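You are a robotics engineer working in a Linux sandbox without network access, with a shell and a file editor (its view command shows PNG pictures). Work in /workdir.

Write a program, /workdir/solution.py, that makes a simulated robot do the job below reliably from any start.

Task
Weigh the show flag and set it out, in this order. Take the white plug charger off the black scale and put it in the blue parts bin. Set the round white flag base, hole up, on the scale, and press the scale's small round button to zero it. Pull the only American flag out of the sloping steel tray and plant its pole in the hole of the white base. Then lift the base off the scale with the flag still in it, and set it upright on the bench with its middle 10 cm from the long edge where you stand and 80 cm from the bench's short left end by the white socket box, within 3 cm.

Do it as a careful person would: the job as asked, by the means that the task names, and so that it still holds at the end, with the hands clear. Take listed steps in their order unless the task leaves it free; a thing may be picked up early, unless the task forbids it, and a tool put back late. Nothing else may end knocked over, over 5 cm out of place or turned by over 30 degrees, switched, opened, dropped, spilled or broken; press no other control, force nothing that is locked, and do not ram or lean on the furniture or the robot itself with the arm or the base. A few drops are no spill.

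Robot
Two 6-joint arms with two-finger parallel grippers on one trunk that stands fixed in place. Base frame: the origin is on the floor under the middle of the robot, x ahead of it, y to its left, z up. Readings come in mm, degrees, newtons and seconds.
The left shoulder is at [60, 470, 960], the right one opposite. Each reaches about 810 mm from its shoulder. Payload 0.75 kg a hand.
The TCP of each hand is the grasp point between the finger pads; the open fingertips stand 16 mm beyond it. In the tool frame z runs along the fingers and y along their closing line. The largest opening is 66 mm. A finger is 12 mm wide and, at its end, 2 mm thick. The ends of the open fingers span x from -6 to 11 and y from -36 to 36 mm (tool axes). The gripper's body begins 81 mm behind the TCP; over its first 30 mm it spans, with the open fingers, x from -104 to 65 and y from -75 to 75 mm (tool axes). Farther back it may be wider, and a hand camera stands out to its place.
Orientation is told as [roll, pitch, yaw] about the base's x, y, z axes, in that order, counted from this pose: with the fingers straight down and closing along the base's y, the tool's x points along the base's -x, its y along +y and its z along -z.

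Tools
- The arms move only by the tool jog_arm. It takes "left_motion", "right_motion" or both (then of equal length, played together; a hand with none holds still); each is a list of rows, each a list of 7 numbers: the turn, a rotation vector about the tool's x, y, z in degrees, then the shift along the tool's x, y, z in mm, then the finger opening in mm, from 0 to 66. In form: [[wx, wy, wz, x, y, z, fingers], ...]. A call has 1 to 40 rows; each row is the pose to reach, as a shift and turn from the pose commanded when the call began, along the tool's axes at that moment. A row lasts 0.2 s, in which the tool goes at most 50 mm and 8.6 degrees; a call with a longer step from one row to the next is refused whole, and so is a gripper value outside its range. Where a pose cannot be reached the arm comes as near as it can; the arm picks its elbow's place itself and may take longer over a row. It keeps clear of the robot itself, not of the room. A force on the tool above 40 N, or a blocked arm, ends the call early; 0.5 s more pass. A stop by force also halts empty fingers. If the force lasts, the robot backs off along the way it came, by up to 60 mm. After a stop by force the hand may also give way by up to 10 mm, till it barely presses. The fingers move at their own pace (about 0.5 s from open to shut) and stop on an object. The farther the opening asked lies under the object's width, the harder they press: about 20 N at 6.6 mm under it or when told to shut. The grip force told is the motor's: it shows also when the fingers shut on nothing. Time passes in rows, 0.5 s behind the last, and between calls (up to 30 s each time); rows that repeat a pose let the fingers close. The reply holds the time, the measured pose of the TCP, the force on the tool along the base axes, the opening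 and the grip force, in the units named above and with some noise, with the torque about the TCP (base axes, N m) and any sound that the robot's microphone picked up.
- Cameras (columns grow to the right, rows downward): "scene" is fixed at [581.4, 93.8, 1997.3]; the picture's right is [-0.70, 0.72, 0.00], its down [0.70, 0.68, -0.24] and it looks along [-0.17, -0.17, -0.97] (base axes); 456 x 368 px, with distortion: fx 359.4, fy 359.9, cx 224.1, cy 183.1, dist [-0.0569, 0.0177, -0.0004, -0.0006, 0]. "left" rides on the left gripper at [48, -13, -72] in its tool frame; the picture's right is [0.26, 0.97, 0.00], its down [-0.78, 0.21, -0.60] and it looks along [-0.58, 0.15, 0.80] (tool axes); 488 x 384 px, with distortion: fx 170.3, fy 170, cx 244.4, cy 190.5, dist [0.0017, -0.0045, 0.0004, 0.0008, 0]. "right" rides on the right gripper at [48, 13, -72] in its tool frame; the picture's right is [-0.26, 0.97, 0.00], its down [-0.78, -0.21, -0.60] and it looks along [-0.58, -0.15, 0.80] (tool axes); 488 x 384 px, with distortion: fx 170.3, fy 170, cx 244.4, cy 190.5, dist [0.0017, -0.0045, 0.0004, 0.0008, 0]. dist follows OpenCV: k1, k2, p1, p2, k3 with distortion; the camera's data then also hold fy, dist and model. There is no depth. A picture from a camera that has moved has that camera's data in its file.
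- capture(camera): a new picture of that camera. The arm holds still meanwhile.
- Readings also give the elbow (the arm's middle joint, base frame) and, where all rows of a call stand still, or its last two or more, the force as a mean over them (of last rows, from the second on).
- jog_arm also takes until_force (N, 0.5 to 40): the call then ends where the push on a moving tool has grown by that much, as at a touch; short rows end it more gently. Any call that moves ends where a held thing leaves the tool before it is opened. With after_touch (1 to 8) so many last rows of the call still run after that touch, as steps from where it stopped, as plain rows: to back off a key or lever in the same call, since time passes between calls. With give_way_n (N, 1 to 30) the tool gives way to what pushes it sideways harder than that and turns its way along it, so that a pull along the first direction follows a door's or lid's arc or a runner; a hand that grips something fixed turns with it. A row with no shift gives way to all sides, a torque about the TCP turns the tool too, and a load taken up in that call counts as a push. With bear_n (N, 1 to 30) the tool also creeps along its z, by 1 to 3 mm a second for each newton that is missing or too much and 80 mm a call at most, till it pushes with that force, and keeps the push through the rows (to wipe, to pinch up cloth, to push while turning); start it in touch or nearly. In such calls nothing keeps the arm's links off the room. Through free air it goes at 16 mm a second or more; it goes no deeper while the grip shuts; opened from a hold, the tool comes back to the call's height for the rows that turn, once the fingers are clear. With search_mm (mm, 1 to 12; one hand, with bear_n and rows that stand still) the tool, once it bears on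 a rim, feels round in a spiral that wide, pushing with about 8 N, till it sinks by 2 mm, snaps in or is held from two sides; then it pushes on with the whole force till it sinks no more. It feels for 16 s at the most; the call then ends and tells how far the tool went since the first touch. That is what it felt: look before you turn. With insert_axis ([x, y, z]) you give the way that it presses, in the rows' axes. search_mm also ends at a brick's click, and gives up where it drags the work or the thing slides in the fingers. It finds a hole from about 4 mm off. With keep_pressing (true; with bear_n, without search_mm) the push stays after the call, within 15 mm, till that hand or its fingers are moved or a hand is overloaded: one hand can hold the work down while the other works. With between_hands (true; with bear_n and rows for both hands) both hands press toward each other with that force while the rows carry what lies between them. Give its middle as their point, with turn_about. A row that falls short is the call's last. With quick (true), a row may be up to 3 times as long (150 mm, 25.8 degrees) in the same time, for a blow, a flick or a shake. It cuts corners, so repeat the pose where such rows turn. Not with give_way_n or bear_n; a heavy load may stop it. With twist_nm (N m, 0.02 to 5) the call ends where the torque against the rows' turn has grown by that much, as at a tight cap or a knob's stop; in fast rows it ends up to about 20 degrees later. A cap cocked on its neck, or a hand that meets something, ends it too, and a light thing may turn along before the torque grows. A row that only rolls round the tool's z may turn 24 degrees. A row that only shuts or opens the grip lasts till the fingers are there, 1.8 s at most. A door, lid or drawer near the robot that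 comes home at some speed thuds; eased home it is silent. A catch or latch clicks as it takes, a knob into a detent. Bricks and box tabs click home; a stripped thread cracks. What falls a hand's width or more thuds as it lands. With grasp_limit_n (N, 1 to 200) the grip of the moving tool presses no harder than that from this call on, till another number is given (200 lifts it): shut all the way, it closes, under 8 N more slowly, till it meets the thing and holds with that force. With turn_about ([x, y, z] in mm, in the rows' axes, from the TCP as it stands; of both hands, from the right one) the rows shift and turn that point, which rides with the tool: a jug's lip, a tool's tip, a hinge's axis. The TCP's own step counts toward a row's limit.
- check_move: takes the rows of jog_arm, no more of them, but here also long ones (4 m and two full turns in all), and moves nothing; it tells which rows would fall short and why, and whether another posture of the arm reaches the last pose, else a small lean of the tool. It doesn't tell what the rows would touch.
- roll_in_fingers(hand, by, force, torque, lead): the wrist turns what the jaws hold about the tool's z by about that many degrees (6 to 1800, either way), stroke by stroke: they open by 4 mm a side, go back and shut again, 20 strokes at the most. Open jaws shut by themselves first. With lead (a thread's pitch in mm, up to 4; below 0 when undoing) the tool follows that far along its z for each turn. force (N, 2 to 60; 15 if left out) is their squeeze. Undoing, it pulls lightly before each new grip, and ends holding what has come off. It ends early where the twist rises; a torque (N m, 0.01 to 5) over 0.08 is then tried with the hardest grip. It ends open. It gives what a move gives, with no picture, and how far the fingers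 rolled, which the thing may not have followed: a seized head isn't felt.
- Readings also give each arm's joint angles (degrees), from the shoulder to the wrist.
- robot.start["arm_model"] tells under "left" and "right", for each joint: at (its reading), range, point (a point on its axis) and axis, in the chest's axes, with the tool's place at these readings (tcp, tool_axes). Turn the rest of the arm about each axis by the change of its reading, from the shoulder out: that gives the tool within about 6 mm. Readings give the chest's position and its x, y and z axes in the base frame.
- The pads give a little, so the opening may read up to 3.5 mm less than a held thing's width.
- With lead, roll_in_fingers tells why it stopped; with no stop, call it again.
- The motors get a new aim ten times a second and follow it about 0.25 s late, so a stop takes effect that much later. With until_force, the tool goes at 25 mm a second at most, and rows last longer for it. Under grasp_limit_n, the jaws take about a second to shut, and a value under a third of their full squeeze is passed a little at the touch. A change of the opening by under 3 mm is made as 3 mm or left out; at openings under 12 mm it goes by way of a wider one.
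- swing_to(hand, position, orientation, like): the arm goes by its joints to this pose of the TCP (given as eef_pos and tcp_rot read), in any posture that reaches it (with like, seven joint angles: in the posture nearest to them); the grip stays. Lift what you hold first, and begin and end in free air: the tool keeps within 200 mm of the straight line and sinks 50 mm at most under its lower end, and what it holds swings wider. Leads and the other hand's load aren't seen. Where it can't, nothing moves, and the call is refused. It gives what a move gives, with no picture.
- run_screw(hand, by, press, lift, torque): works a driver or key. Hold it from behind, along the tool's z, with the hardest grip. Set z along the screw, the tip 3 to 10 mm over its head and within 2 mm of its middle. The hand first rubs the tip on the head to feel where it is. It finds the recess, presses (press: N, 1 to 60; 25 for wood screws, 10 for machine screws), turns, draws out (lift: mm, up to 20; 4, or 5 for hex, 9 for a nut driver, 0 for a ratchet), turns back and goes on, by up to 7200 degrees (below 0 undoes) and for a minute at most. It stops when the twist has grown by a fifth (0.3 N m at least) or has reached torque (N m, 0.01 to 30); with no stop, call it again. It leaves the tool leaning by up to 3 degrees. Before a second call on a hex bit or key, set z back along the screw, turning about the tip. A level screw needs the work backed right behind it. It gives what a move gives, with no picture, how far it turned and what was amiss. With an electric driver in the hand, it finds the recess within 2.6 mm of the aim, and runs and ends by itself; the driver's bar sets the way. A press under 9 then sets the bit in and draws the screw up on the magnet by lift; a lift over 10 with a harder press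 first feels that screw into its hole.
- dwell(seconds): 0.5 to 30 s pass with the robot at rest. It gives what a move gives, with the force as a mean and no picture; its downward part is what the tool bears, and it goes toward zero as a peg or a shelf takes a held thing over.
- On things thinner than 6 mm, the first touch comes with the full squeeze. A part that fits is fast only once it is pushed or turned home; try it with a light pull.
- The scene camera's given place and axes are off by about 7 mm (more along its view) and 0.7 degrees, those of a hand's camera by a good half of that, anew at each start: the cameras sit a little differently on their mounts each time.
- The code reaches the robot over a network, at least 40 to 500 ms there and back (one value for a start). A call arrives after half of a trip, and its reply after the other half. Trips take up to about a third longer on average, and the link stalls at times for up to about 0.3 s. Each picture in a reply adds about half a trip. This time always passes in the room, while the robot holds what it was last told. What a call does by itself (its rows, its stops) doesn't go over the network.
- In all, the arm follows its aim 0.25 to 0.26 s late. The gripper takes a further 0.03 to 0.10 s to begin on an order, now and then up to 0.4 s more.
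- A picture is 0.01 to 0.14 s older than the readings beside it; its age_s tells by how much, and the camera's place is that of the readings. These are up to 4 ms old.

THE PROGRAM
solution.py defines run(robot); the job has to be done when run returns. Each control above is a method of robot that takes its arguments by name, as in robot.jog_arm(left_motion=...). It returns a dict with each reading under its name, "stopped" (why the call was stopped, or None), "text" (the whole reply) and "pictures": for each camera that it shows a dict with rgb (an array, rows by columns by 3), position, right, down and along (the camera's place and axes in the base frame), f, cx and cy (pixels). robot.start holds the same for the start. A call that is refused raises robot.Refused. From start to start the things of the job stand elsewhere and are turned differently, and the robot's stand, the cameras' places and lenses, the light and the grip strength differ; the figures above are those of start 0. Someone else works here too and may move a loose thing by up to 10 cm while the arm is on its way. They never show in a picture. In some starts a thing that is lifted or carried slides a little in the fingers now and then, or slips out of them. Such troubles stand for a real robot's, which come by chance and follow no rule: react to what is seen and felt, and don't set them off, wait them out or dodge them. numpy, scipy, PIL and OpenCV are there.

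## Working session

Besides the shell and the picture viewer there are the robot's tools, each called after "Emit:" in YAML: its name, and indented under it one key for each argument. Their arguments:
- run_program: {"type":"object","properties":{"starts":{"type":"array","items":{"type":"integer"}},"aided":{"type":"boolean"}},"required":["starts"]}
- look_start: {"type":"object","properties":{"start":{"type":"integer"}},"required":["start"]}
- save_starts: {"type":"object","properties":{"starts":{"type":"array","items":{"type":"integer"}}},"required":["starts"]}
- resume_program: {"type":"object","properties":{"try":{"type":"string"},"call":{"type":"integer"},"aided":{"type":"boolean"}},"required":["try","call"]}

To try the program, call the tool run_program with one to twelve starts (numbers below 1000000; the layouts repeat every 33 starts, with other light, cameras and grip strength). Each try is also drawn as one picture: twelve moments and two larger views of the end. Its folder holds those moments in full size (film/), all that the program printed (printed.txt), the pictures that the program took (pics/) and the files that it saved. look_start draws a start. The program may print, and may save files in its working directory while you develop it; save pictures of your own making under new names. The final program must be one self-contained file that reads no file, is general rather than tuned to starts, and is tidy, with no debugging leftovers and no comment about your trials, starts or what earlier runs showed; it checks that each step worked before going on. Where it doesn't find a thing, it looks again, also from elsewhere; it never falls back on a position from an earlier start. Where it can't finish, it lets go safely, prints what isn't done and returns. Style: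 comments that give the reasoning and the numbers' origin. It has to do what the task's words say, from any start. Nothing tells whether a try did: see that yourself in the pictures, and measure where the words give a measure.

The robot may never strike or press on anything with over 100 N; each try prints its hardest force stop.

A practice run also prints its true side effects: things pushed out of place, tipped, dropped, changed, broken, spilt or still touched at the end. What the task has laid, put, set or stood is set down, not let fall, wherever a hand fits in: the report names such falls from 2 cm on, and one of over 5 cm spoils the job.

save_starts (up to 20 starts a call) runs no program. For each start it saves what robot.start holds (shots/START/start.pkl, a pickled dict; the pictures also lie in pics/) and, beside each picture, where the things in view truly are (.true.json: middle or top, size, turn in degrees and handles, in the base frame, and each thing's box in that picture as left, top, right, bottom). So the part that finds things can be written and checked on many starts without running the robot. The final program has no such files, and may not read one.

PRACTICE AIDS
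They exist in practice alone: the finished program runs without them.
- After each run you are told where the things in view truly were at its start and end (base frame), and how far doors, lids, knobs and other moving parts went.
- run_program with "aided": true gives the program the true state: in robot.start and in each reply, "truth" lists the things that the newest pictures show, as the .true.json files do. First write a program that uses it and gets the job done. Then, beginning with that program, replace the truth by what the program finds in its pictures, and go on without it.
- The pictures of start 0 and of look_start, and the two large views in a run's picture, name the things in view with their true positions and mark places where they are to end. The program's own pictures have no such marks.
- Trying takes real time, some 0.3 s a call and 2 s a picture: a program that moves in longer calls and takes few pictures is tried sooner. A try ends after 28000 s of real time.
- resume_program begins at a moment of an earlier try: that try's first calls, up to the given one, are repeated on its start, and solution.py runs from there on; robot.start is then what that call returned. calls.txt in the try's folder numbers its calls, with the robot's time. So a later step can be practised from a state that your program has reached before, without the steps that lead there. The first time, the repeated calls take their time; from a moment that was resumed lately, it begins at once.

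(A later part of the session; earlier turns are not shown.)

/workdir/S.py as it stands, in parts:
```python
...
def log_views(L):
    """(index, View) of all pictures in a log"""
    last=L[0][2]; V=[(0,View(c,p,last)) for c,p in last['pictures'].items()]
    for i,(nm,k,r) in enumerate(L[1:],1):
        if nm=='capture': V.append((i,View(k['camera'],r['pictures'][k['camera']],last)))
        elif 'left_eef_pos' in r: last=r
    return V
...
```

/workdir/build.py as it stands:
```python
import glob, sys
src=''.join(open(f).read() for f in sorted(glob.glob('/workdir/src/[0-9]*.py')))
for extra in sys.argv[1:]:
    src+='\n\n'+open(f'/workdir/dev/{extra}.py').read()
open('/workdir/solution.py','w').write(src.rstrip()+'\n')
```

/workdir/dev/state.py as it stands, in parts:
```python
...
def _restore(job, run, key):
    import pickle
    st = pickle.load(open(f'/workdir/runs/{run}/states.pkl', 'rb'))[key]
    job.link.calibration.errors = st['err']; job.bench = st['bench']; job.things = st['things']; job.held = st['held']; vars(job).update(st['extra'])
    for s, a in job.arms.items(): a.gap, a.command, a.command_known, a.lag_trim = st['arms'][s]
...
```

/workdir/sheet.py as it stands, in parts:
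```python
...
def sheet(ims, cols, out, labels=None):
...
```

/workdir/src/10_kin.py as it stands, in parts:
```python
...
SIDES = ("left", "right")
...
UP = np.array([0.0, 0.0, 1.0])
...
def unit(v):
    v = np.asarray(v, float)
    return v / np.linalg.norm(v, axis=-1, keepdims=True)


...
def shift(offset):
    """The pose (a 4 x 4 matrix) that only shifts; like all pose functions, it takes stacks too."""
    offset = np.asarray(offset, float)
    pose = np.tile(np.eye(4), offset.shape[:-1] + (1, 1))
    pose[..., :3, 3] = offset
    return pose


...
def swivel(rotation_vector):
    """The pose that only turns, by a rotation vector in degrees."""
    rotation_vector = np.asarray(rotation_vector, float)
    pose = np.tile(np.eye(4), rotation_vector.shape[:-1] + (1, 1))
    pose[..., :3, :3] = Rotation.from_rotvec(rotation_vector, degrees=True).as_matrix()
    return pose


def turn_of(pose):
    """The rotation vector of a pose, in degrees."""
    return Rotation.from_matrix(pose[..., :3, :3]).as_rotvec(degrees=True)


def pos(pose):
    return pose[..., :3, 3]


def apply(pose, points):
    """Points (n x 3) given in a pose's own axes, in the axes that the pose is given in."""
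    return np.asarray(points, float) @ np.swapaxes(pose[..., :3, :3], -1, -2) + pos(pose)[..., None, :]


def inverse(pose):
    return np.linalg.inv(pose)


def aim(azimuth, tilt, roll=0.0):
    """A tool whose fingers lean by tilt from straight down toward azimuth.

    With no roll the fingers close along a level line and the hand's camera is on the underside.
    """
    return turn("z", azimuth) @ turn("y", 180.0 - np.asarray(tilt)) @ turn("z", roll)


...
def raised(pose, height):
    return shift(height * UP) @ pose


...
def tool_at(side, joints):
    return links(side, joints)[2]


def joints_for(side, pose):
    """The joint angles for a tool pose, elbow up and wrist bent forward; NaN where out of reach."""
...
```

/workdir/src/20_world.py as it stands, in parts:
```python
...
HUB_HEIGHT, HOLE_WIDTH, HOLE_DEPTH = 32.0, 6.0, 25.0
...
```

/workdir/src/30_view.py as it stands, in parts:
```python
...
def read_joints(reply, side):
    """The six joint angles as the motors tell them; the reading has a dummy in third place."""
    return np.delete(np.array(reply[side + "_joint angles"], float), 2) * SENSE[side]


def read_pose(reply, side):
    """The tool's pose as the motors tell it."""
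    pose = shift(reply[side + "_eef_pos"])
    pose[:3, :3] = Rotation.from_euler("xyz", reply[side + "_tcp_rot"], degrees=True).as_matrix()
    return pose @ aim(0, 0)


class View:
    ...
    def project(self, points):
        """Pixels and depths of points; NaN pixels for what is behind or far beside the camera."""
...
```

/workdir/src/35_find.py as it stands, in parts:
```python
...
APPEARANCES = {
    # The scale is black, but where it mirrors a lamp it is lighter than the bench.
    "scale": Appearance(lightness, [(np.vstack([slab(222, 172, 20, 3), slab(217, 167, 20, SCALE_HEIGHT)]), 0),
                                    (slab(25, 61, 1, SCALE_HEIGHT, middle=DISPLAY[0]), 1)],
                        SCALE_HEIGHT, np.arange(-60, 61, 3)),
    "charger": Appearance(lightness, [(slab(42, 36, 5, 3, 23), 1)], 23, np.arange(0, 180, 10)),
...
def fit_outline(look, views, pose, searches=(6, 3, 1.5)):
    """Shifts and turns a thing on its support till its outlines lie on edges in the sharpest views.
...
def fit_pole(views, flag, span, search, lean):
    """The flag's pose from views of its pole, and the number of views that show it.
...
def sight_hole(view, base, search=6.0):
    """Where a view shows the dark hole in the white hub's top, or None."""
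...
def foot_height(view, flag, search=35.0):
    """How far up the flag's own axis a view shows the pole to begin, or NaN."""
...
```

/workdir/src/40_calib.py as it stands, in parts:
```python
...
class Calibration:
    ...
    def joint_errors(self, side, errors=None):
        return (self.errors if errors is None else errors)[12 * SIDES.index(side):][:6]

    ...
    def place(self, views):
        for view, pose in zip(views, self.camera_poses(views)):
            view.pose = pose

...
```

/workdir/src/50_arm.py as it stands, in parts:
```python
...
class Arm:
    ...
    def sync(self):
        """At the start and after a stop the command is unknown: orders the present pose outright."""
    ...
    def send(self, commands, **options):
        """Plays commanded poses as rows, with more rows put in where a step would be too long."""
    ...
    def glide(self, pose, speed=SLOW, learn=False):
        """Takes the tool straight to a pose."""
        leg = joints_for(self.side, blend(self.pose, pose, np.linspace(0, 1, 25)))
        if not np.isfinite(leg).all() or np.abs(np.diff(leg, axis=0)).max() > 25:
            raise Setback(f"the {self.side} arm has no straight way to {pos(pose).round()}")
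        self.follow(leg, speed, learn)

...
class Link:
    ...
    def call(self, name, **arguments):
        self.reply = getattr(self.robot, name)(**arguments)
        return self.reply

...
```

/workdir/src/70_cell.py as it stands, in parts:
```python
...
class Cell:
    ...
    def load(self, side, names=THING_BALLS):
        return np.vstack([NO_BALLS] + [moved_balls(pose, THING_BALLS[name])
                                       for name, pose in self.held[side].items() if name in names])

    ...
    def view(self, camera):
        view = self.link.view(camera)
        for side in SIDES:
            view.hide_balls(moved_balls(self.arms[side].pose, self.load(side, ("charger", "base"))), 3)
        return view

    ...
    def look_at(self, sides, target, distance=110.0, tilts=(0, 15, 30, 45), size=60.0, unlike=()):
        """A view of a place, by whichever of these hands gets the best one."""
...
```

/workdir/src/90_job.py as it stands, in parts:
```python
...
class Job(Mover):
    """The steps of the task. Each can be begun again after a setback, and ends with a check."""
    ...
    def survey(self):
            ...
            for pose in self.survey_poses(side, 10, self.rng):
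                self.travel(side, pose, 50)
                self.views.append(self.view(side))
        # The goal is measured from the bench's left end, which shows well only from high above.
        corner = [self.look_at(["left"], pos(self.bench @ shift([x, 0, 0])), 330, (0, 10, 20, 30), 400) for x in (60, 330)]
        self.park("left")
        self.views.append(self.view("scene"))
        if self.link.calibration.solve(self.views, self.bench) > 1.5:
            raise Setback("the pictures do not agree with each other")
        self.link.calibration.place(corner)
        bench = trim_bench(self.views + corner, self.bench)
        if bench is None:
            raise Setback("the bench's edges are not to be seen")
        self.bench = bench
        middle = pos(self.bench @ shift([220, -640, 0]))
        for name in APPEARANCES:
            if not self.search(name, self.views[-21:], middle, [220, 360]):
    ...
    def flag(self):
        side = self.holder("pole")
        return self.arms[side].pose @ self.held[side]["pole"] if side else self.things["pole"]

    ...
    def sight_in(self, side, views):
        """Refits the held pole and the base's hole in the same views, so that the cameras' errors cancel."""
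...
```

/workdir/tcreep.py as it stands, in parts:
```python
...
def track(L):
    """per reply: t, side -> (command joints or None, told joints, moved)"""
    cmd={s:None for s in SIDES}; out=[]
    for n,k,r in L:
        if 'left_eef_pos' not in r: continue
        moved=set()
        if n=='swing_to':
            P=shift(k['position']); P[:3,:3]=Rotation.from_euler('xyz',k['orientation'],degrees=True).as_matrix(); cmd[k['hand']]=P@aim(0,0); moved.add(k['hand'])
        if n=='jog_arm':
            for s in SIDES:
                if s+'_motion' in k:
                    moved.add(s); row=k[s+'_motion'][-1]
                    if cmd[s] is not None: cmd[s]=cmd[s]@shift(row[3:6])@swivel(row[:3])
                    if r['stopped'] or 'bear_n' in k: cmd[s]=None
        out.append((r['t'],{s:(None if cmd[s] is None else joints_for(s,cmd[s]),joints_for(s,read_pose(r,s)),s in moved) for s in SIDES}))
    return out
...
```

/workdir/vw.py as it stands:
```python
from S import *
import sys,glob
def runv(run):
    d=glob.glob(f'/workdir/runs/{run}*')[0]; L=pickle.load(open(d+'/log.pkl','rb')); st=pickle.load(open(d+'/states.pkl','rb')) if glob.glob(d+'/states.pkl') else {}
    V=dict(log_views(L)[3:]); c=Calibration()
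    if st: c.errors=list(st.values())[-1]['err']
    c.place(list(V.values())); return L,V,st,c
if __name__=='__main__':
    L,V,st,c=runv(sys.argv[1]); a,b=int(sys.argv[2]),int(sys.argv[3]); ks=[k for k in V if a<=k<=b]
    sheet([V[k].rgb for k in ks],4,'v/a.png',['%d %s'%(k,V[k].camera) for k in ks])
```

Emit:
resume_program:
  try: "013_start1"
  call: 158
  aided: true

```text
start 1: the program ran to its end; ended at 464 s after 69 calls; force stops 0; side effects: flag is still touched; picture: runs/014_start1/film.png
truly, at the start (base frame, mm): plug charger middle [480.0, 86.0, 820.0], turned 90.0 degrees; parts bin middle [430.0, 216.0, 822.0], turned -90.0 degrees; flag desk stand middle [555.0, -126.0, 806.0], turned -102.0 degrees; kitchen scale pan top [508.0, 66.0, 808.0], turned -90.0 degrees; kitchen scale tare button middle [404.0, 11.0, 809.0], slid to -0.0 (shut 0.0, open 2.0); small american flag middle [539.0, -480.0, 1082.0], turned -57.0 degrees; white stand's hole top [555.0, -126.0, 797.0], turned -102.0 degrees; demo bench top [710.0, -40.0, 790.0], turned 90.0 degrees; degreaser spray trigger middle [397.0, 584.0, 1015.0], turned to -0.0 degrees (shut 0.0, open 20.0); degreaser spray middle [410.0, 550.0, 925.0], turned -70.0 degrees; sponge bowl middle [410.0, 375.0, 815.0], turned 90.0 degrees; flag cloth middle [500.0, -528.0, 1110.0], its own corners [[541.0, -486.0, 1093.0], [463.0, -561.0, 1035.0], [428.0, -497.0, 1094.0], [540.0, -510.0, 1191.0]], 41% lying open; display turntable plug middle [605.0, 579.0, 880.0], turned 0.0 degrees; bolt middle [430.0, 231.0, 803.0], turned 0.0 degrees
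truly, at the end (base frame, mm): plug charger middle [433.0, 220.0, 815.0], turned 95.0 degrees; parts bin middle [430.0, 216.0, 822.0], turned -90.0 degrees; flag desk stand middle [507.0, 73.0, 824.0], turned -62.0 degrees; kitchen scale pan top [508.0, 66.0, 808.0], turned -90.0 degrees; kitchen scale tare button middle [404.0, 11.0, 809.0], slid to -0.0 (shut 0.0, open 2.0); small american flag middle [508.0, 72.0, 987.0], turned 52.0 degrees; white stand's hole top [507.0, 73.0, 815.0], turned -62.0 degrees; demo bench top [710.0, -40.0, 790.0], turned 90.0 degrees; kitchen scale middle [490.0, 66.0, 799.0], turned -90.0 degrees; flag cloth middle [546.0, 45.0, 1021.0], its own corners [[510.0, 75.0, 999.0], [592.0, 20.0, 948.0], [519.0, -21.0, 991.0], [512.0, 75.0, 1101.0]], 49% lying open; washer middle [463.0, 187.0, 795.0], turned 0.0 degrees; nut middle [407.0, 191.0, 798.0], turned 7.0 degrees; bolt middle [430.0, 231.0, 803.0], turned 0.0 degrees; hex key middle [780.0, 80.0, 792.0], turned 170.0 degrees; locating pin middle [752.0, -3.0, 845.0], turned 90.0 degrees; locating pin middle [752.0, -21.0, 845.0], turned 90.0 degrees
truly, parts that move: kitchen scale tare button slides from 0 (shut) to 2 (open) mm: -0 at the start, -0 to -0 on the way, -0 at the end; degreaser spray trigger turns from 0 (shut) to 20 (open) degrees: -0 at the start, -0 to -0 on the way, -0 at the end; turntable plate turns from 0 (shut) to 360 (open) degrees: 0.3 at the start, 0.3 to 0.3 on the way, 0.3 at the end
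off (0, 0) base moved [ 0.2  -1.27  0.  ] foot [-0.69  0.35 -3.44] lean [1.25 0.58] [-3.88 -3.02]
    h 12 [ 0.28 -0.22  9.89] [-2.3, -2.3, 4.9]
    h 3 [0.32 0.54 3.5 ] [1.3, 4.6, 5.3]
    h -4 [ 0.42  0.01 -2.92] [1.0, 4.8, 5.1]
    h -10 [ 0.57 -0.32 -8.95] [2.0, 4.6, 5.3]
off (1, 0) base moved [-1.16 -1.9   0.  ] foot [0.53 0.07 0.61] lean [ 0.39 -0.05] [0.19 1.04]
    h 12 [-0.44 -1.81 10.85] [-2.0, -2.6, 5.3]
    h 3 [-0.26  0.42  2.66] [-10.8, -18.6, 3.7]
    h -4 [ 1.72  0.34 -4.64] [-1.2, 0.4, 4.9]
    h -10 [  1.5    0.17 -10.49] [2.0, 4.7, 5.0]
off (0, 1.5) base moved [ 0.11 -0.05  0.  ] foot [-0.98  0.15 -0.81] lean [0.44 0.23] [-0.82]
    h 12 [ 0.55  2.65 12.62] [0.9, 4.2, 5.8]
    h 3 [0.48 1.48 2.56] [2.0, 4.0, 5.7]
    h -4 [ 0.54  1.43 -2.12] [1.7, 3.8, 5.5]
    h -10 [ 0.59  3.56 -2.15] [-12.3, -21.8, 5.8]
off (-2, 0) base moved [0.09 1.75 0.  ] foot [0.43 0.02 0.14] lean [-0.    0.51] [-0.76  1.05]
    h 12 [-3.65 -0.89 12.01] [2.8, 4.4, 4.7]
    h 3 [-2.9  -1.2  -0.64] [-12.1, -20.4, 3.4]
    h -4 [-1.12  1.13 -2.11] [-0.7, -1.0, 5.5]
    h -10 [ 0.03  2.13 -1.88] [-4.7, -5.5, 7.8]
off (0, -2.5) base moved [0.23 0.22 0.  ] foot [ 0.14 -0.19 -4.38] lean [ 0.28 -0.17] [-0.8  -7.95]
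    h 12 [ 0.98 -0.21 14.56] [-0.9, 0.9, 4.2]
    h 3 [ 0.23 -2.01  3.16] [1.6, 4.2, 5.7]
    h -4 [ 0.73 -1.75 -3.64] [2.7, 4.8, 4.8]
    h -10 [ 1.6  -1.07 -6.23] [1.8, 3.0, 7.5]
off (3, 0) base moved [0.42 0.6  0.  ] foot [-0.15  0.48  4.89] lean [-0.12  0.08] [4.67 5.12]
    h 12 [ 3.78  0.92 12.2 ] [2.7, 3.8, 5.8]
    h 3 [ 2.76 -1.38  2.53] [2.6, 4.5, 4.6]
    h -4 [ 4.12  0.51 -1.44] [-11.6, -20.4, 4.6]
    h -10 [ 5.41  2.48 -1.38] [6.2, 9.1, 8.4]
calls 69 pics 26 cpu 1
```

```bash
cd /workdir && export OMP_NUM_THREADS=1 && cat > dev/t6.py <<'E'
def run(robot):
    job = Job(robot); _restore(job, '013_start1', 'hover'); self = job
    side = 'right'; arm = self.arms[side]
    self.look_at(['left'], pos(self.things['base']) + 40 * UP, 60, (45, 60), 20, [self.view(side).eye])
    def target(h, off=(0, 0)):
        f = self.flag; lean = swivel(np.degrees(np.cross(f[:3, 2], UP)))
        return shift(pos(self.things['base']) + [*off, HUB_HEIGHT + h]) @ lean @ shift(-pos(f)) @ arm.pose
    def rel(): return pos(self.flag) - pos(self.things['base']) - HUB_HEIGHT * UP
    for off in ((0, 2), (-2, 0), (0, -2.5), (3, 0), (-2, -2), (0, 0)):
        self.link.call('dwell', seconds=0.5)
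        b0 = pos(self.things['base']); f0 = pos(self.flag)
        hs = self.sight_in(side, [self.view(c) for c in SIDES])
        print('off', off, 'base moved', pos(self.things['base']) - b0, 'foot', pos(self.flag) - f0, 'lean', self.flag[:2, 2] * 57.3, np.array(hs))
        arm.glide(target(25, off))
        for h in (12, 2):
            arm.glide(target(h, off), learn=h > 0); print('    h', h, rel(), self.link.reply[side + '_ft_force'])
        t0 = self.link.reply['t']
        try:
            arm.send([arm.command] * 10, bear_n=4, search_mm=4, insert_axis=(-UP @ arm.command[:3, :3]).tolist())
        except Setback as e: print(e)
        print('    after', rel(), self.link.reply['t'] - t0)
        self.view('left'); self.view('right')
        up = 14 - rel()[2]
        arm.send([raised(arm.command, (up + 12) * k / 8) for k in range(1, 9)]); arm.command_known = False
        print('    lifted', rel())
        arm.glide(target(12))
E
python build.py state t6 log; python -c "import solution"; tail -1 runs/013_start1/calls.txt
```

```text
158 407.6 s capture
```

Emit:
resume_program:
  try: "013_start1"
  call: 158
  aided: true

```text
start 1: the program ran to its end; ended at 488 s after 42 calls; force stops 0; side effects: flag is still touched; picture: runs/015_start1/film.png
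truly, at the start (base frame, mm): plug charger middle [480.0, 86.0, 820.0], turned 90.0 degrees; parts bin middle [430.0, 216.0, 822.0], turned -90.0 degrees; flag desk stand middle [555.0, -126.0, 806.0], turned -102.0 degrees; kitchen scale pan top [508.0, 66.0, 808.0], turned -90.0 degrees; kitchen scale tare button middle [404.0, 11.0, 809.0], slid to -0.0 (shut 0.0, open 2.0); small american flag middle [539.0, -480.0, 1082.0], turned -57.0 degrees; white stand's hole top [555.0, -126.0, 797.0], turned -102.0 degrees; demo bench top [710.0, -40.0, 790.0], turned 90.0 degrees; degreaser spray trigger middle [397.0, 584.0, 1015.0], turned to -0.0 degrees (shut 0.0, open 20.0); degreaser spray middle [410.0, 550.0, 925.0], turned -70.0 degrees; sponge bowl middle [410.0, 375.0, 815.0], turned 90.0 degrees; flag cloth middle [500.0, -528.0, 1110.0], its own corners [[541.0, -486.0, 1093.0], [463.0, -561.0, 1035.0], [428.0, -497.0, 1094.0], [540.0, -510.0, 1191.0]], 41% lying open; display turntable plug middle [605.0, 579.0, 880.0], turned 0.0 degrees; bolt middle [430.0, 231.0, 803.0], turned 0.0 degrees
truly, at the end (base frame, mm): plug charger middle [433.0, 220.0, 815.0], turned 95.0 degrees; parts bin middle [430.0, 216.0, 822.0], turned -90.0 degrees; flag desk stand middle [494.0, 88.0, 824.0], turned -62.0 degrees; kitchen scale pan top [508.0, 66.0, 808.0], turned -90.0 degrees; kitchen scale tare button middle [404.0, 11.0, 809.0], slid to -0.0 (shut 0.0, open 2.0); small american flag middle [504.0, 75.0, 988.0], turned 54.0 degrees; white stand's hole top [494.0, 88.0, 815.0], turned -62.0 degrees; demo bench top [710.0, -40.0, 790.0], turned 90.0 degrees; kitchen scale middle [490.0, 66.0, 799.0], turned -90.0 degrees; flag cloth middle [542.0, 50.0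, 1021.0], its own corners [[506.0, 79.0, 1000.0], [586.0, 24.0, 948.0], [514.0, -17.0, 992.0], [510.0, 80.0, 1102.0]], 46% lying open; washer middle [463.0, 187.0, 795.0], turned 0.0 degrees; nut middle [407.0, 191.0, 798.0], turned 7.0 degrees; bolt middle [430.0, 231.0, 803.0], turned 0.0 degrees; hex key middle [780.0, 80.0, 792.0], turned 170.0 degrees; locating pin middle [752.0, -3.0, 845.0], turned 90.0 degrees; locating pin middle [752.0, -21.0, 845.0], turned 90.0 degrees
truly, parts that move: kitchen scale tare button slides from 0 (shut) to 2 (open) mm: -0 at the start, -0 to -0 on the way, -0 at the end; degreaser spray trigger turns from 0 (shut) to 20 (open) degrees: -0 at the start, -0 to -0 on the way, -0 at the end; turntable plate turns from 0 (shut) to 360 (open) degrees: 0.3 at the start, 0.3 to 0.3 on the way, 0.3 at the end
off (0, 2) base moved [ 0.2  -1.42  0.  ] foot [-0.16  0.09 -3.19] lean [0.71 0.49] [-3.39 -3.01]
    h 12 [ 1.2   3.36 12.21] [2.0, 4.0, 6.3]
    h 2 [-0.15  2.34  1.32] [2.1, 4.7, 4.8]
   [10] the right tool went since the first touch: [-6.3, 6.9, -1.4]
    after [-4.45 10.46 -2.99] 12.099999999999966
    lifted [-7.01  6.12 -2.9 ]
off (-2, 0) base moved [-0.95  5.57  0.  ] foot [4.52 2.19 1.18] lean [-4.92 -1.69] [0.66 1.72]
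    h 12 [-3.5  -3.28  6.53] [-11.3, -19.0, 3.1]
    h 2 [-2.62 -1.22  1.09] [-1.5, -1.7, 3.3]
   [22] the right tool went since the first touch: [-8.0, 6.3, -0.8]
    after [-7.87  8.29 -2.98] 12.099999999999966
    lifted [-12.35   3.85  -2.88]
off (0, -2.5) base moved [-5.41 -4.86  0.  ] foot [3.32 1.23 0.75] lean [-3.6 -1.7] [0.67 0.86]
    h 12 [-1.09 -2.71 13.94] [-4.7, -6.7, 4.1]
    h 2 [-0.25 -2.39  1.67] [-8.9, -13.1, 3.5]
   [34] the right tool went since the first touch: [-4.5, 7.7, -0.5]
    after [ -0.82   8.24 -26.93] 14.200000000000045
    lifted [ -4.29   0.47 -11.98]
Traceback (most recent call last):
  File "solution.py", line 1780, in run
    try: _run(p)
         ~~~~^^^
  File "solution.py", line 1746, in run
    hs = self.sight_in(side, [self.view(c) for c in SIDES])
  File "solution.py", line 1698, in sight_in
    raise Setback("the pole and the hole are not both to be seen from two sides")
<run_path>.Setback: the pole and the hole are not both to be seen from two sides
calls 42 pics 16 cpu 1
```

```bash
cd /workdir && export OMP_NUM_THREADS=1 && cat > dev/t6.py <<'E'
def run(robot):
    job = Job(robot); _restore(job, '013_start1', 'hover'); self = job
    side = 'right'; arm = self.arms[side]
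    arm.glide(raised(arm.pose, 30)); arm.command_known = False; arm.lag_trim *= 0; arm.sync()
    q0 = arm.told_joints; c0 = joints_for(side, arm.command); c = c0.copy(); print('q', q0, 'lag', q0 - c0)
    def show(tag): print('%-6s %5.1f' % (tag, self.link.reply['t'] % 100), 'c', c - c0, 'q', arm.told_joints - q0)
    for k in range(6): arm.send([arm.command]); show('still')
    for k in range(2): self.link.call('dwell', seconds=4); show('dwell')
    for j, step, n in ((0, .06, 6), (5, .25, 3), (4, .2, 3)):
        for s in [1] * n + [-1] * (2 * n) + [1] * n:
            c[j] += s * step; arm.send([tool_at(side, c)]); show('J%d' % (j + 1))
E
python build.py state t6 log; python -c "import solution"; tail -1 runs/013_start1/calls.txt
```

```text
158 407.6 s capture
```

Emit:
resume_program:
  try: "013_start1"
  call: 158
  aided: true

```text
start 1: the program ran to its end; ended at 463 s after 58 calls; force stops 0; side effects: flag is still touched; picture: runs/016_start1/film.png
truly, at the start (base frame, mm): plug charger middle [480.0, 86.0, 820.0], turned 90.0 degrees; parts bin middle [430.0, 216.0, 822.0], turned -90.0 degrees; flag desk stand middle [555.0, -126.0, 806.0], turned -102.0 degrees; kitchen scale pan top [508.0, 66.0, 808.0], turned -90.0 degrees; kitchen scale tare button middle [404.0, 11.0, 809.0], slid to -0.0 (shut 0.0, open 2.0); small american flag middle [539.0, -480.0, 1082.0], turned -57.0 degrees; white stand's hole top [555.0, -126.0, 797.0], turned -102.0 degrees; demo bench top [710.0, -40.0, 790.0], turned 90.0 degrees; degreaser spray trigger middle [397.0, 584.0, 1015.0], turned to -0.0 degrees (shut 0.0, open 20.0); degreaser spray middle [410.0, 550.0, 925.0], turned -70.0 degrees; sponge bowl middle [410.0,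 375.0, 815.0], turned 90.0 degrees; flag cloth middle [500.0, -528.0, 1110.0], its own corners [[541.0, -486.0, 1093.0], [463.0, -561.0, 1035.0], [428.0, -497.0, 1094.0], [540.0, -510.0, 1191.0]], 41% lying open; display turntable plug middle [605.0, 579.0, 880.0], turned 0.0 degrees; bolt middle [430.0, 231.0, 803.0], turned 0.0 degrees
truly, at the end (base frame, mm): plug charger middle [433.0, 220.0, 815.0], turned 95.0 degrees; parts bin middle [430.0, 216.0, 822.0], turned -90.0 degrees; flag desk stand middle [507.0, 72.0, 824.0], turned -63.0 degrees; kitchen scale pan top [508.0, 66.0, 808.0], turned -90.0 degrees; kitchen scale tare button middle [404.0, 11.0, 809.0], slid to -0.0 (shut 0.0, open 2.0); small american flag middle [508.0, 75.0, 1021.0], turned 49.0 degrees; white stand's hole top [507.0, 72.0, 815.0], turned -63.0 degrees; demo bench top [710.0, -40.0, 790.0], turned 90.0 degrees; flag cloth middle [547.0, 47.0, 1055.0], its own corners [[511.0, 78.0, 1033.0], [593.0, 20.0, 982.0], [520.0, -20.0, 1025.0], [514.0, 76.0, 1135.0]], 48% lying open; kitchen scale middle [490.0, 66.0, 799.0], turned -90.0 degrees; washer middle [463.0, 187.0, 795.0], turned 0.0 degrees; nut middle [407.0, 191.0, 798.0], turned 7.0 degrees; bolt middle [430.0, 231.0, 803.0], turned 0.0 degrees; sponge bowl middle [410.0, 375.0, 815.0], turned 90.0 degrees; locating pin middle [752.0, -3.0, 845.0], turned 90.0 degrees; locating pin middle [752.0, -21.0, 845.0], turned 90.0 degrees
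truly, parts that move: kitchen scale tare button slides from 0 (shut) to 2 (open) mm: -0 at the start, -0 to -0 on the way, -0 at the end; degreaser spray trigger turns from 0 (shut) to 20 (open) degrees: -0 at the start, -0 to -0 on the way, -0 at the end
3 -0.72  0.07]
J1      40.5 c [-0.24  0.    0.    0.    0.    0.  ] q [-0.35 -0.1   0.35 -0.05 -0.61  0.14]
J1      41.3 c [-0.18  0.    0.    0.    0.    0.  ] q [-0.33 -0.13  0.41 -0.08 -0.62  0.18]
J1      42.0 c [-0.12  0.    0.    0.    0.    0.  ] q [-0.22 -0.06  0.21  0.09 -0.38  0.  ]
J1      42.8 c [-0.06  0.    0.    0.    0.    0.  ] q [-0.2  -0.05  0.15  0.13 -0.35  0.01]
J1      43.6 c [0. 0. 0. 0. 0. 0.] q [-0.17 -0.07  0.18  0.11 -0.33  0.04]
J6      44.4 c [0.   0.   0.   0.   0.   0.25] q [-0.12 -0.12  0.24  0.12 -0.38  0.02]
J6      45.1 c [0.  0.  0.  0.  0.  0.5] q [-0.09 -0.11  0.18  0.15 -0.33 -0.01]
J6      45.9 c [0.   0.   0.   0.   0.   0.75] q [-0.08 -0.15  0.18  0.21 -0.1   0.38]
J6      46.7 c [0.  0.  0.  0.  0.  0.5] q [-0.04 -0.1   0.06  0.2   0.04  0.49]
J6      47.5 c [0.   0.   0.   0.   0.   0.25] q [-0.03 -0.02 -0.07  0.15 -0.03  0.39]
J6      48.3 c [0. 0. 0. 0. 0. 0.] q [-0.04 -0.05 -0.03  0.05 -0.15  0.36]
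J6      49.1 c [ 0.    0.    0.    0.    0.   -0.25] q [-0.04 -0.05 -0.05  0.39 -0.14 -0.53]
J6      49.8 c [ 0.   0.   0.   0.   0.  -0.5] q [-0.01 -0.   -0.16  0.39  0.   -0.49]
J6      50.8 c [ 0.    0.    0.    0.    0.   -0.75] q [ 0.   -0.06  0.08  0.09 -0.38 -0.51]
J6      51.6 c [ 0.   0.   0.   0.   0.  -0.5] q [-0.02  0.01 -0.05  0.19  0.02 -0.69]
J6      52.4 c [ 0.    0.    0.    0.    0.   -0.25] q [-0.02 -0.03  0.07  0.04 -0.12 -0.37]
J6      53.2 c [0. 0. 0. 0. 0. 0.] q [-0.02 -0.04  0.06  0.05 -0.11 -0.38]
J5      53.9 c [0.  0.  0.  0.  0.2 0. ] q [-0.03 -0.04  0.04  0.1  -0.13 -0.32]
J5      54.7 c [0.  0.  0.  0.  0.4 0. ] q [-0.03 -0.07  0.09  0.08 -0.15 -0.29]
J5      55.5 c [0.  0.  0.  0.  0.6 0. ] q [-0.02 -0.05 -0.06  0.34  0.59 -0.32]
J5      56.3 c [0.  0.  0.  0.  0.4 0. ] q [-0.01 -0.03 -0.12  0.38  0.63 -0.37]
J5      57.1 c [0.  0.  0.  0.  0.2 0. ] q [-0.02 -0.02 -0.14  0.58  0.38 -0.58]
J5      57.8 c [0. 0. 0. 0. 0. 0.] q [-0.05  0.01 -0.03  0.31 -0.38 -0.26]
J5      58.6 c [ 0.   0.   0.   0.  -0.2  0. ] q [-0.07 -0.03  0.08  0.33 -0.51 -0.32]
J5      59.4 c [ 0.   0.   0.   0.  -0.4  0. ] q [-0.1  -0.11  0.27  0.18 -0.74 -0.17]
J5      60.2 c [ 0.   0.   0.   0.  -0.6  0. ] q [-0.06 -0.   -0.02  0.32 -0.39 -0.28]
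J5      60.9 c [ 0.   0.   0.   0.  -0.4  0. ] q [-0.04 -0.01  0.04  0.14 -0.45 -0.11]
J5      61.7 c [ 0.   0.   0.   0.  -0.2  0. ] q [-0.04 -0.02  0.03  0.15 -0.44 -0.13]
J5      62.5 c [0. 0. 0. 0. 0. 0.] q [-0.03 -0.02  0.03 -0.02 -0.43  0.18]
calls 58 pics 0 cpu 0
```

```bash
cd /workdir && export OMP_NUM_THREADS=1 && python - <<'E'
from tcreep import *
L=pickle.load(open('runs/016_start1/log.pkl','rb')); T=track(L)
q0=read_joints(L[2][2],'right'); p0=read_pose(L[2][2],'right'); c0=T[2][1]['right'][0]
for i,(n,k,r) in enumerate(L):
    if i<2 or i>46: continue
    p=read_pose(r,'right'); c=T[i][1]['right'][0]
    print('%2d %-5s'%(i,n[:5]),'c',(c-c0)[[0,5]],'pos',pos(p)-pos(p0),'rot',turn_of(p@inverse(p0)),'q',read_joints(r,'right')-q0, 'F',r['right_ft_force'][1])
E
```

```text
 2 swing c [0. 0.] pos [0. 0. 0.] rot [-0.  0.  0.] q [0. 0. 0. 0. 0. 0.] F -10.0
 3 jog_a c [-0. -0.] pos [0.  0.  0.1] rot [ 0.04 -0.09  0.  ] q [0. 0. 0. 0. 0. 0.] F -5.0
 4 jog_a c [-0. -0.] pos [0.  0.1 0.2] rot [ 0.04 -0.09  0.  ] q [0. 0. 0. 0. 0. 0.] F -4.2
 5 jog_a c [-0. -0.] pos [0.  0.1 0.3] rot [ 0.04 -0.09  0.  ] q [0. 0. 0. 0. 0. 0.] F -4.5
 6 jog_a c [-0. -0.] pos [0.  0.1 0.4] rot [ 0.04 -0.09  0.  ] q [0. 0. 0. 0. 0. 0.] F -4.0
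 7 jog_a c [-0. -0.] pos [0.  0.2 0.5] rot [ 0.04 -0.09  0.  ] q [ 0.   0.  -0.1  0.   0.   0. ] F -2.9
 8 jog_a c [-0. -0.] pos [0.  0.2 0.4] rot [ 0.09 -0.07  0.08] q [ 0.   0.  -0.1  0.   0.   0. ] F -3.3
 9 dwell c [-0. -0.] pos [-0.1  0.4  0.7] rot [ 0.09 -0.07 -0.02] q [ 0.   0.  -0.1  0.   0.   0. ] F -0.9
10 dwell c [-0. -0.] pos [-0.1  0.5  0.9] rot [ 0.09 -0.07 -0.02] q [ 0.   0.  -0.1  0.   0.   0. ] F -0.7
11 jog_a c [ 0.06 -0.  ] pos [-0.1  0.5  0.9] rot [ 0.09 -0.07 -0.02] q [ 0.   0.  -0.1  0.   0.   0. ] F -6.5
12 jog_a c [ 0.12 -0.  ] pos [-0.4  0.7  1.2] rot [ 0.14 -0.05  0.06] q [ 0.1  0.  -0.2  0.   0.   0. ] F -13.2
13 jog_a c [ 0.18 -0.  ] pos [-1.9  1.9  1.2] rot [ 0.23 -0.12  0.15] q [ 0.2  0.  -0.2  0.   0.1  0.2] F -1.9
14 jog_a c [ 0.24 -0.  ] pos [-2.   1.6  1.1] rot [ 0.14 -0.05  0.06] q [ 0.3  0.  -0.2  0.   0.2  0.2] F -14.1
15 jog_a c [ 0.3 -0. ] pos [-2.   3.1  1.8] rot [ 0.43 -0.15  0.39] q [ 0.3  0.  -0.2  0.  -0.3  0.2] F 13.3
16 jog_a c [ 0.36 -0.  ] pos [-2.1  3.1  1.7] rot [ 0.43 -0.15  0.39] q [ 0.3  0.  -0.2  0.  -0.3  0.2] F 9.4
17 jog_a c [ 0.3 -0. ] pos [-2.2  3.1  1.5] rot [ 0.43 -0.15  0.39] q [ 0.3  0.  -0.2  0.  -0.3  0.2] F 9.2
18 jog_a c [ 0.24 -0.  ] pos [-2.2  3.1  1.4] rot [ 0.43 -0.15  0.39] q [ 0.3  0.  -0.1  0.  -0.3  0.2] F 13.8
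19 jog_a c [ 0.18 -0.  ] pos [-2.3  3.1  0.9] rot [ 0.39 -0.05  0.39] q [ 0.3  0.  -0.1  0.1 -0.3  0.2] F 3.2
20 jog_a c [ 0.12 -0.  ] pos [-1.5  2.5  0.9] rot [ 0.34 -0.08  0.41] q [ 0.2  0.  -0.1  0.2 -0.3  0. ] F 6.1
21 jog_a c [ 0.06 -0.  ] pos [-1.7  2.1 -0.2] rot [0.3  0.02 0.41] q [ 0.1  0.   0.1  0.1 -0.5  0.1] F 16.6
22 jog_a c [ 0. -0.] pos [-0.7  1.8 -0.4] rot [ 0.39 -0.05  0.39] q [ 0.   0.   0.1  0.1 -0.6  0.1] F 10.9
23 jog_a c [-0.06 -0.  ] pos [-0.1  0.3  2.2] rot [ 0.04 -0.09  0.  ] q [ 0.   0.  -0.4  0.3  0.3 -0.3] F -3.9
24 jog_a c [-0.12 -0.  ] pos [-0.1  1.1  2.2] rot [ 0.34 -0.08  0.11] q [ 0.   0.  -0.3  0.3  0.  -0.1] F 13.7
25 jog_a c [-0.18 -0.  ] pos [0.7 0.8 2.2] rot [ 0.39 -0.06  0.09] q [-0.1  0.  -0.3  0.3 -0.2 -0.1] F 10.6
26 jog_a c [-0.24 -0.  ] pos [1.6 0.2 2.2] rot [ 0.39 -0.06 -0.01] q [-0.2  0.  -0.3  0.3 -0.2 -0.1] F 5.8
27 jog_a c [-0.3 -0. ] pos [ 1.8 -0.6 -0.2] rot [0.3  0.02 0.11] q [-0.2  0.   0.1  0.2 -0.5  0. ] F 15.7
28 jog_a c [-0.36 -0.  ] pos [ 2.7 -1.5 -0.3] rot [0.3  0.02 0.11] q [-0.3  0.   0.1  0.2 -0.5  0. ] F 2.2
29 jog_a c [-0.3 -0. ] pos [ 2.7 -1.5 -0.4] rot [0.3  0.02 0.11] q [-0.3  0.   0.2  0.2 -0.5  0. ] F 14.4
30 jog_a c [-0.24 -0.  ] pos [ 2.7 -1.6 -0.6] rot [ 0.25 -0.01  0.03] q [-0.3  0.   0.2  0.2 -0.5  0. ] F 10.3
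31 jog_a c [-0.18 -0.  ] pos [ 2.5 -1.6 -0.6] rot [ 0.25 -0.01  0.03] q [-0.3  0.   0.2  0.2 -0.5  0. ] F -14.5
32 jog_a c [-0.12 -0.  ] pos [ 1.5 -0.9 -0.5] rot [0.16 0.07 0.05] q [-0.2  0.   0.1  0.2 -0.4  0. ] F -13.6
33 jog_a c [-0.06 -0.  ] pos [ 1.4 -0.7 -0.3] rot [0.21 0.09 0.03] q [-0.2  0.   0.1  0.2 -0.4  0. ] F -7.6
34 jog_a c [ 0. -0.] pos [ 1.1 -0.6 -0.2] rot [0.21 0.09 0.03] q [-0.1  0.   0.1  0.2 -0.3  0. ] F -13.3
35 jog_a c [0.   0.25] pos [ 0.5 -0.2 -0.1] rot [0.21 0.09 0.13] q [-0.1  0.   0.1  0.2 -0.3  0. ] F -10.5
36 jog_a c [0.  0.5] pos [0.3 0.  0.1] rot [0.21 0.09 0.13] q [-0.1  0.   0.   0.2 -0.2  0. ] F -10.8
37 jog_a c [0.   0.75] pos [ 0.2 -0.6  0.3] rot [ 0.44  0.28 -0.26] q [ 0.   0.  -0.1  0.4  0.1  0.3] F -17.5
38 jog_a c [0.  0.5] pos [ 0.  -0.4  0.4] rot [ 0.49  0.31 -0.38] q [ 0.   0.  -0.1  0.4  0.1  0.4] F 0.8
39 jog_a c [0.   0.25] pos [0.2 0.1 0.6] rot [ 0.48  0.19 -0.26] q [ 0.   0.  -0.1  0.3  0.   0.3] F -6.3
40 jog_a c [ 0. -0.] pos [0.3 0.3 0.9] rot [ 0.46  0.08 -0.14] q [ 0.   0.  -0.1  0.2 -0.1  0.3] F 2.6
41 jog_a c [ 0.   -0.25] pos [-0.2  0.5  0.4] rot [-0.04  0.09  0.3 ] q [ 0.   0.  -0.1  0.6  0.  -0.6] F -14.6
42 jog_a c [ 0.  -0.5] pos [-0.2  0.5  0.6] rot [-0.04  0.09  0.2 ] q [ 0.   0.  -0.2  0.6  0.  -0.6] F -12.4
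43 jog_a c [ 0.   -0.75] pos [-0.4  1.1  0.5] rot [-0.12 -0.16  0.55] q [ 0.   0.   0.   0.2 -0.4 -0.6] F 7.8
44 jog_a c [ 0.  -0.5] pos [ 0.   0.  -0.1] rot [-0.41 -0.06  0.32] q [ 0.   0.   0.   0.2  0.  -0.7] F -9.8
45 jog_a c [ 0.   -0.25] pos [0.  0.1 0. ] rot [-0.21 -0.09  0.27] q [ 0.   0.   0.   0.2  0.  -0.5] F -2.3
46 jog_a c [ 0. -0.] pos [0.  0.1 0.1] rot [-0.21 -0.09  0.27] q [ 0.   0.   0.   0.2  0.  -0.5] F -6.9
```

```bash
cd /workdir && export OMP_NUM_THREADS=1 && cat > dev/t6.py <<'E'
def run(robot):
    job = Job(robot); _restore(job, '013_start1', 'hover'); self = job
    side = 'right'; arm = self.arms[side]
    arm.glide(raised(arm.pose, 30)); arm.command_known = False; arm.lag_trim *= 0; arm.sync()
    def go(rows, **o): self.link.call('jog_arm', right_motion=[[0, 0, 0, 0, y, 0, 0] for y in rows], **o)
    for k in range(10): go([0.2 * (-1) ** k])
    for k in range(10): go([0.2 * (-1) ** k] * 5)
    for k in range(10): go([0.2 * (-1) ** k, 0, 0])
    for k in range(10): go([0.001 * (-1) ** k])
    for k in range(10): go([0.2 * (-1) ** k], until_force=39)
    for k in range(10):
        P = arm.command @ shift([0, 0.2 * (-1) ** k, 0]); 
        self.link.call('swing_to', hand=side, position=pos(P).tolist(), orientation=Rotation.from_matrix((P @ aim(0, 0))[:3, :3]).as_euler('xyz', degrees=True).tolist())
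E
python build.py state t6 log; python -c "import solution"
```

```text
(no output)
```

Emit:
resume_program:
  try: "013_start1"
  call: 158
  aided: true

```text
start 1: the program ran to its end; ended at 470 s after 62 calls; force stops 0; side effects: flag is still touched; picture: runs/017_start1/film.png
truly, at the start (base frame, mm): plug charger middle [480.0, 86.0, 820.0], turned 90.0 degrees; parts bin middle [430.0, 216.0, 822.0], turned -90.0 degrees; flag desk stand middle [555.0, -126.0, 806.0], turned -102.0 degrees; kitchen scale pan top [508.0, 66.0, 808.0], turned -90.0 degrees; kitchen scale tare button middle [404.0, 11.0, 809.0], slid to -0.0 (shut 0.0, open 2.0); small american flag middle [539.0, -480.0, 1082.0], turned -57.0 degrees; white stand's hole top [555.0, -126.0, 797.0], turned -102.0 degrees; demo bench top [710.0, -40.0, 790.0], turned 90.0 degrees; degreaser spray trigger middle [397.0, 584.0, 1015.0], turned to -0.0 degrees (shut 0.0, open 20.0); degreaser spray middle [410.0, 550.0, 925.0], turned -70.0 degrees; sponge bowl middle [410.0, 375.0, 815.0], turned 90.0 degrees; flag cloth middle [500.0, -528.0, 1110.0], its own corners [[541.0, -486.0, 1093.0], [463.0, -561.0, 1035.0], [428.0, -497.0, 1094.0], [540.0, -510.0, 1191.0]], 41% lying open; display turntable plug middle [605.0, 579.0, 880.0], turned 0.0 degrees; bolt middle [430.0, 231.0, 803.0], turned 0.0 degrees
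truly, at the end (base frame, mm): plug charger middle [433.0, 220.0, 815.0], turned 95.0 degrees; parts bin middle [430.0, 216.0, 822.0], turned -90.0 degrees; flag desk stand middle [507.0, 72.0, 824.0], turned -63.0 degrees; kitchen scale pan top [508.0, 66.0, 808.0], turned -90.0 degrees; kitchen scale tare button middle [404.0, 11.0, 809.0], slid to -0.0 (shut 0.0, open 2.0); small american flag middle [508.0, 75.0, 1020.0], turned 49.0 degrees; white stand's hole top [507.0, 72.0, 815.0], turned -63.0 degrees; demo bench top [710.0, -40.0, 790.0], turned 90.0 degrees; flag cloth middle [546.0, 47.0, 1054.0], its own corners [[511.0, 78.0, 1032.0], [591.0, 20.0, 981.0], [517.0, -20.0, 1024.0], [514.0, 77.0, 1134.0]], 48% lying open; kitchen scale middle [490.0, 66.0, 799.0], turned -90.0 degrees; washer middle [463.0, 187.0, 795.0], turned 0.0 degrees; nut middle [407.0, 191.0, 798.0], turned 7.0 degrees; bolt middle [430.0, 231.0, 803.0], turned 0.0 degrees; sponge bowl middle [410.0, 375.0, 815.0], turned 90.0 degrees; locating pin middle [752.0, -3.0, 845.0], turned 90.0 degrees; locating pin middle [752.0, -21.0, 845.0], turned 90.0 degrees
truly, parts that move: kitchen scale tare button slides from 0 (shut) to 2 (open) mm: -0 at the start, -0 to -0 on the way, -0 at the end; degreaser spray trigger turns from 0 (shut) to 20 (open) degrees: -0 at the start, -0 to -0 on the way, -0 at the end
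calls 62 pics 0 cpu 0
```

```bash
cd /workdir && export OMP_NUM_THREADS=1 && python - <<'E'
from tcreep import *
L=pickle.load(open('runs/017_start1/log.pkl','rb'))
P=np.array([pos(read_pose(r,'right')) for n,k,r in L[2:]]); F=np.array([r['right_ft_force'] for n,k,r in L[2:]]); Q=np.array([read_joints(r,'right') for n,k,r in L[2:]])
for b in range(6):
    s=slice(10*b+1,10*b+11); s0=slice(10*b,10*b+10)
    print(b,'jump',np.linalg.norm(P[s]-P[s0],axis=1).round(1),'Fy',F[s,1].round(0),'dq rms',(Q[s]-Q[s0]).std(0), 'end',P[s][-1]-P[0])
E
```

```text
0 jump [0.1 0.4 0.2 0.1 1.7 0.2 0.1 0.1 0.1 0.2] Fy [ -6.  -5.  -4.  -4. -20.  -8.  -7.  -7.  12.  -6.] dq rms [0.   0.   0.09 0.03 0.05 0.03] end [0.2 1.1 2.4]
1 jump [0.1 0.1 0.1 0.3 0.2 0.1 0.2 0.2 0.1 0.2] Fy [ -6.  -5.   8.   6.  -9.  -3. -10.  -6.  -5.  12.] dq rms [0.03 0.   0.03 0.03 0.03 0.03] end [-0.1  1.2  2.7]
2 jump [0.1 0.1 0.1 1.  0.3 0.1 0.1 0.1 0.1 0.1] Fy [-1. -0. -1. 14. 12. -2. -7. -4. -1.  0.] dq rms [0.   0.05 0.06 0.03 0.03 0.03] end [0.1 1.1 1.3]
3 jump [0.  0.1 0.  0.  0.  0.  0.  0.  0.  0. ] Fy [ 0.  0.  0.  1. -0.  0. -0. -0.  1. -1.] dq rms [0. 0. 0. 0. 0. 0.] end [0.2 1.1 1.3]
4 jump [0.1 0.1 0.  0.1 0.  1.  0.2 0.2 0.  0. ] Fy [ -5.  -5.  -5. -12.  10.  16.  -3.  -3.   0.   0.] dq rms [0.05 0.   0.03 0.03 0.   0.04] end [0.1 0.6 0.6]
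5 jump [0.1 0.1 0.1 0.1 0.1 0.1 0.3 0.1 0.  0.1] Fy [-6. -5. -6. -5. -4. 14. -7. -0. -7. -1.] dq rms [0.03 0.   0.   0.03 0.   0.  ] end [0.  0.7 0.8]
```

```bash
cd /workdir && export OMP_NUM_THREADS=1 && cat > tg.py <<'E'
from vw import *
L0,V0,st,c=runv('013_start1'); s=st['hover']; o=s['things']; ims=[]
L=pickle.load(open('runs/014_start1/log.pkl','rb')); V=dict(log_views(L)[len(L[0][2]['pictures']):]); c.place(list(V.values()))
print([(k,v.camera) for k,v in V.items()])
ks=[k for k in V if L[k-1][0]=='dwell']
for k in ks[:6]:
  for kk in (k,k+1):
    v=V[kk]; r=[r for n,_,r in L[:k] if 'left_eef_pos' in r][-1]
    flag=tool_at('right',joints_for('right',read_pose(r,'right'))+c.joint_errors('right'))@s['held']['right']['pole']
    h=sight_hole(v,o['base']); f,n=fit_pole([v],flag,(4,40),8,3); ac=unit(np.cross(UP,pos(flag)-v.eye)); up=np.cross(ac,unit(h-v.eye)); up*=np.sign(up[2])
    G=h+np.arange(34,-10,-.11)[:,None,None]*up+np.arange(-11,11,.11)[None,:,None]*ac
    im=cv2.remap(v.rgb,v.project(G)[0].astype(np.float32),None,cv2.INTER_CUBIC)
    def put(P,col):
        d=unit(P-v.eye); n_=unit(h-v.eye); Q=v.eye+d*((h-v.eye)@n_/(d@n_))[:,None]-h
        for q in Q: cv2.circle(im,(int((q@ac+11)/.11*8),int((34-q@up)/.11*8)),8,col,-1,cv2.LINE_AA,3)
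    a=np.radians(np.arange(0,360,20)); put(h+3*np.c_[np.cos(a),np.sin(a),0*a],(255,0,0)); put(h+9.5*np.c_[np.cos(a),np.sin(a),0*a],(255,0,0))
    for sg in (-1,1): put(apply(f,np.arange(0,30,3.)[:,None]*UP)+sg*2.25*ac,(0,0,255))
    p,sh=fit_outline(APPEARANCES['base'],[v],o['base']); print(kk,v.camera,'hole-disc %.2f'%((h-pos(p))@ac),'foot %.1f'%foot_height(v,f))
    ims.append(im)
sheet(ims,6,'v/a.png')
E
python tg.py
```

```text
[(1, 'right'), (3, 'left'), (5, 'left'), (6, 'right'), (12, 'left'), (13, 'right'), (16, 'left'), (17, 'right'), (23, 'left'), (24, 'right'), (27, 'left'), (28, 'right'), (34, 'left'), (35, 'right'), (38, 'left'), (39, 'right'), (45, 'left'), (46, 'right'), (49, 'left'), (50, 'right'), (56, 'left'), (57, 'right'), (60, 'left'), (61, 'right'), (67, 'left'), (68, 'right')]
5 left hole-disc 0.22 foot -3.9
6 right hole-disc 0.33 foot -3.5
16 left hole-disc 0.26 foot -3.4
17 right hole-disc 0.13 foot -3.0
27 left hole-disc 0.49 foot -3.9
28 right hole-disc 0.31 foot -14.5
38 left hole-disc 0.63 foot -4.3
39 right hole-disc 0.27 foot -3.0
49 left hole-disc 0.15 foot -4.4
50 right hole-disc 0.27 foot -12.0
60 left hole-disc 0.30 foot -4.0
61 right hole-disc 0.31 foot -3.5
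```

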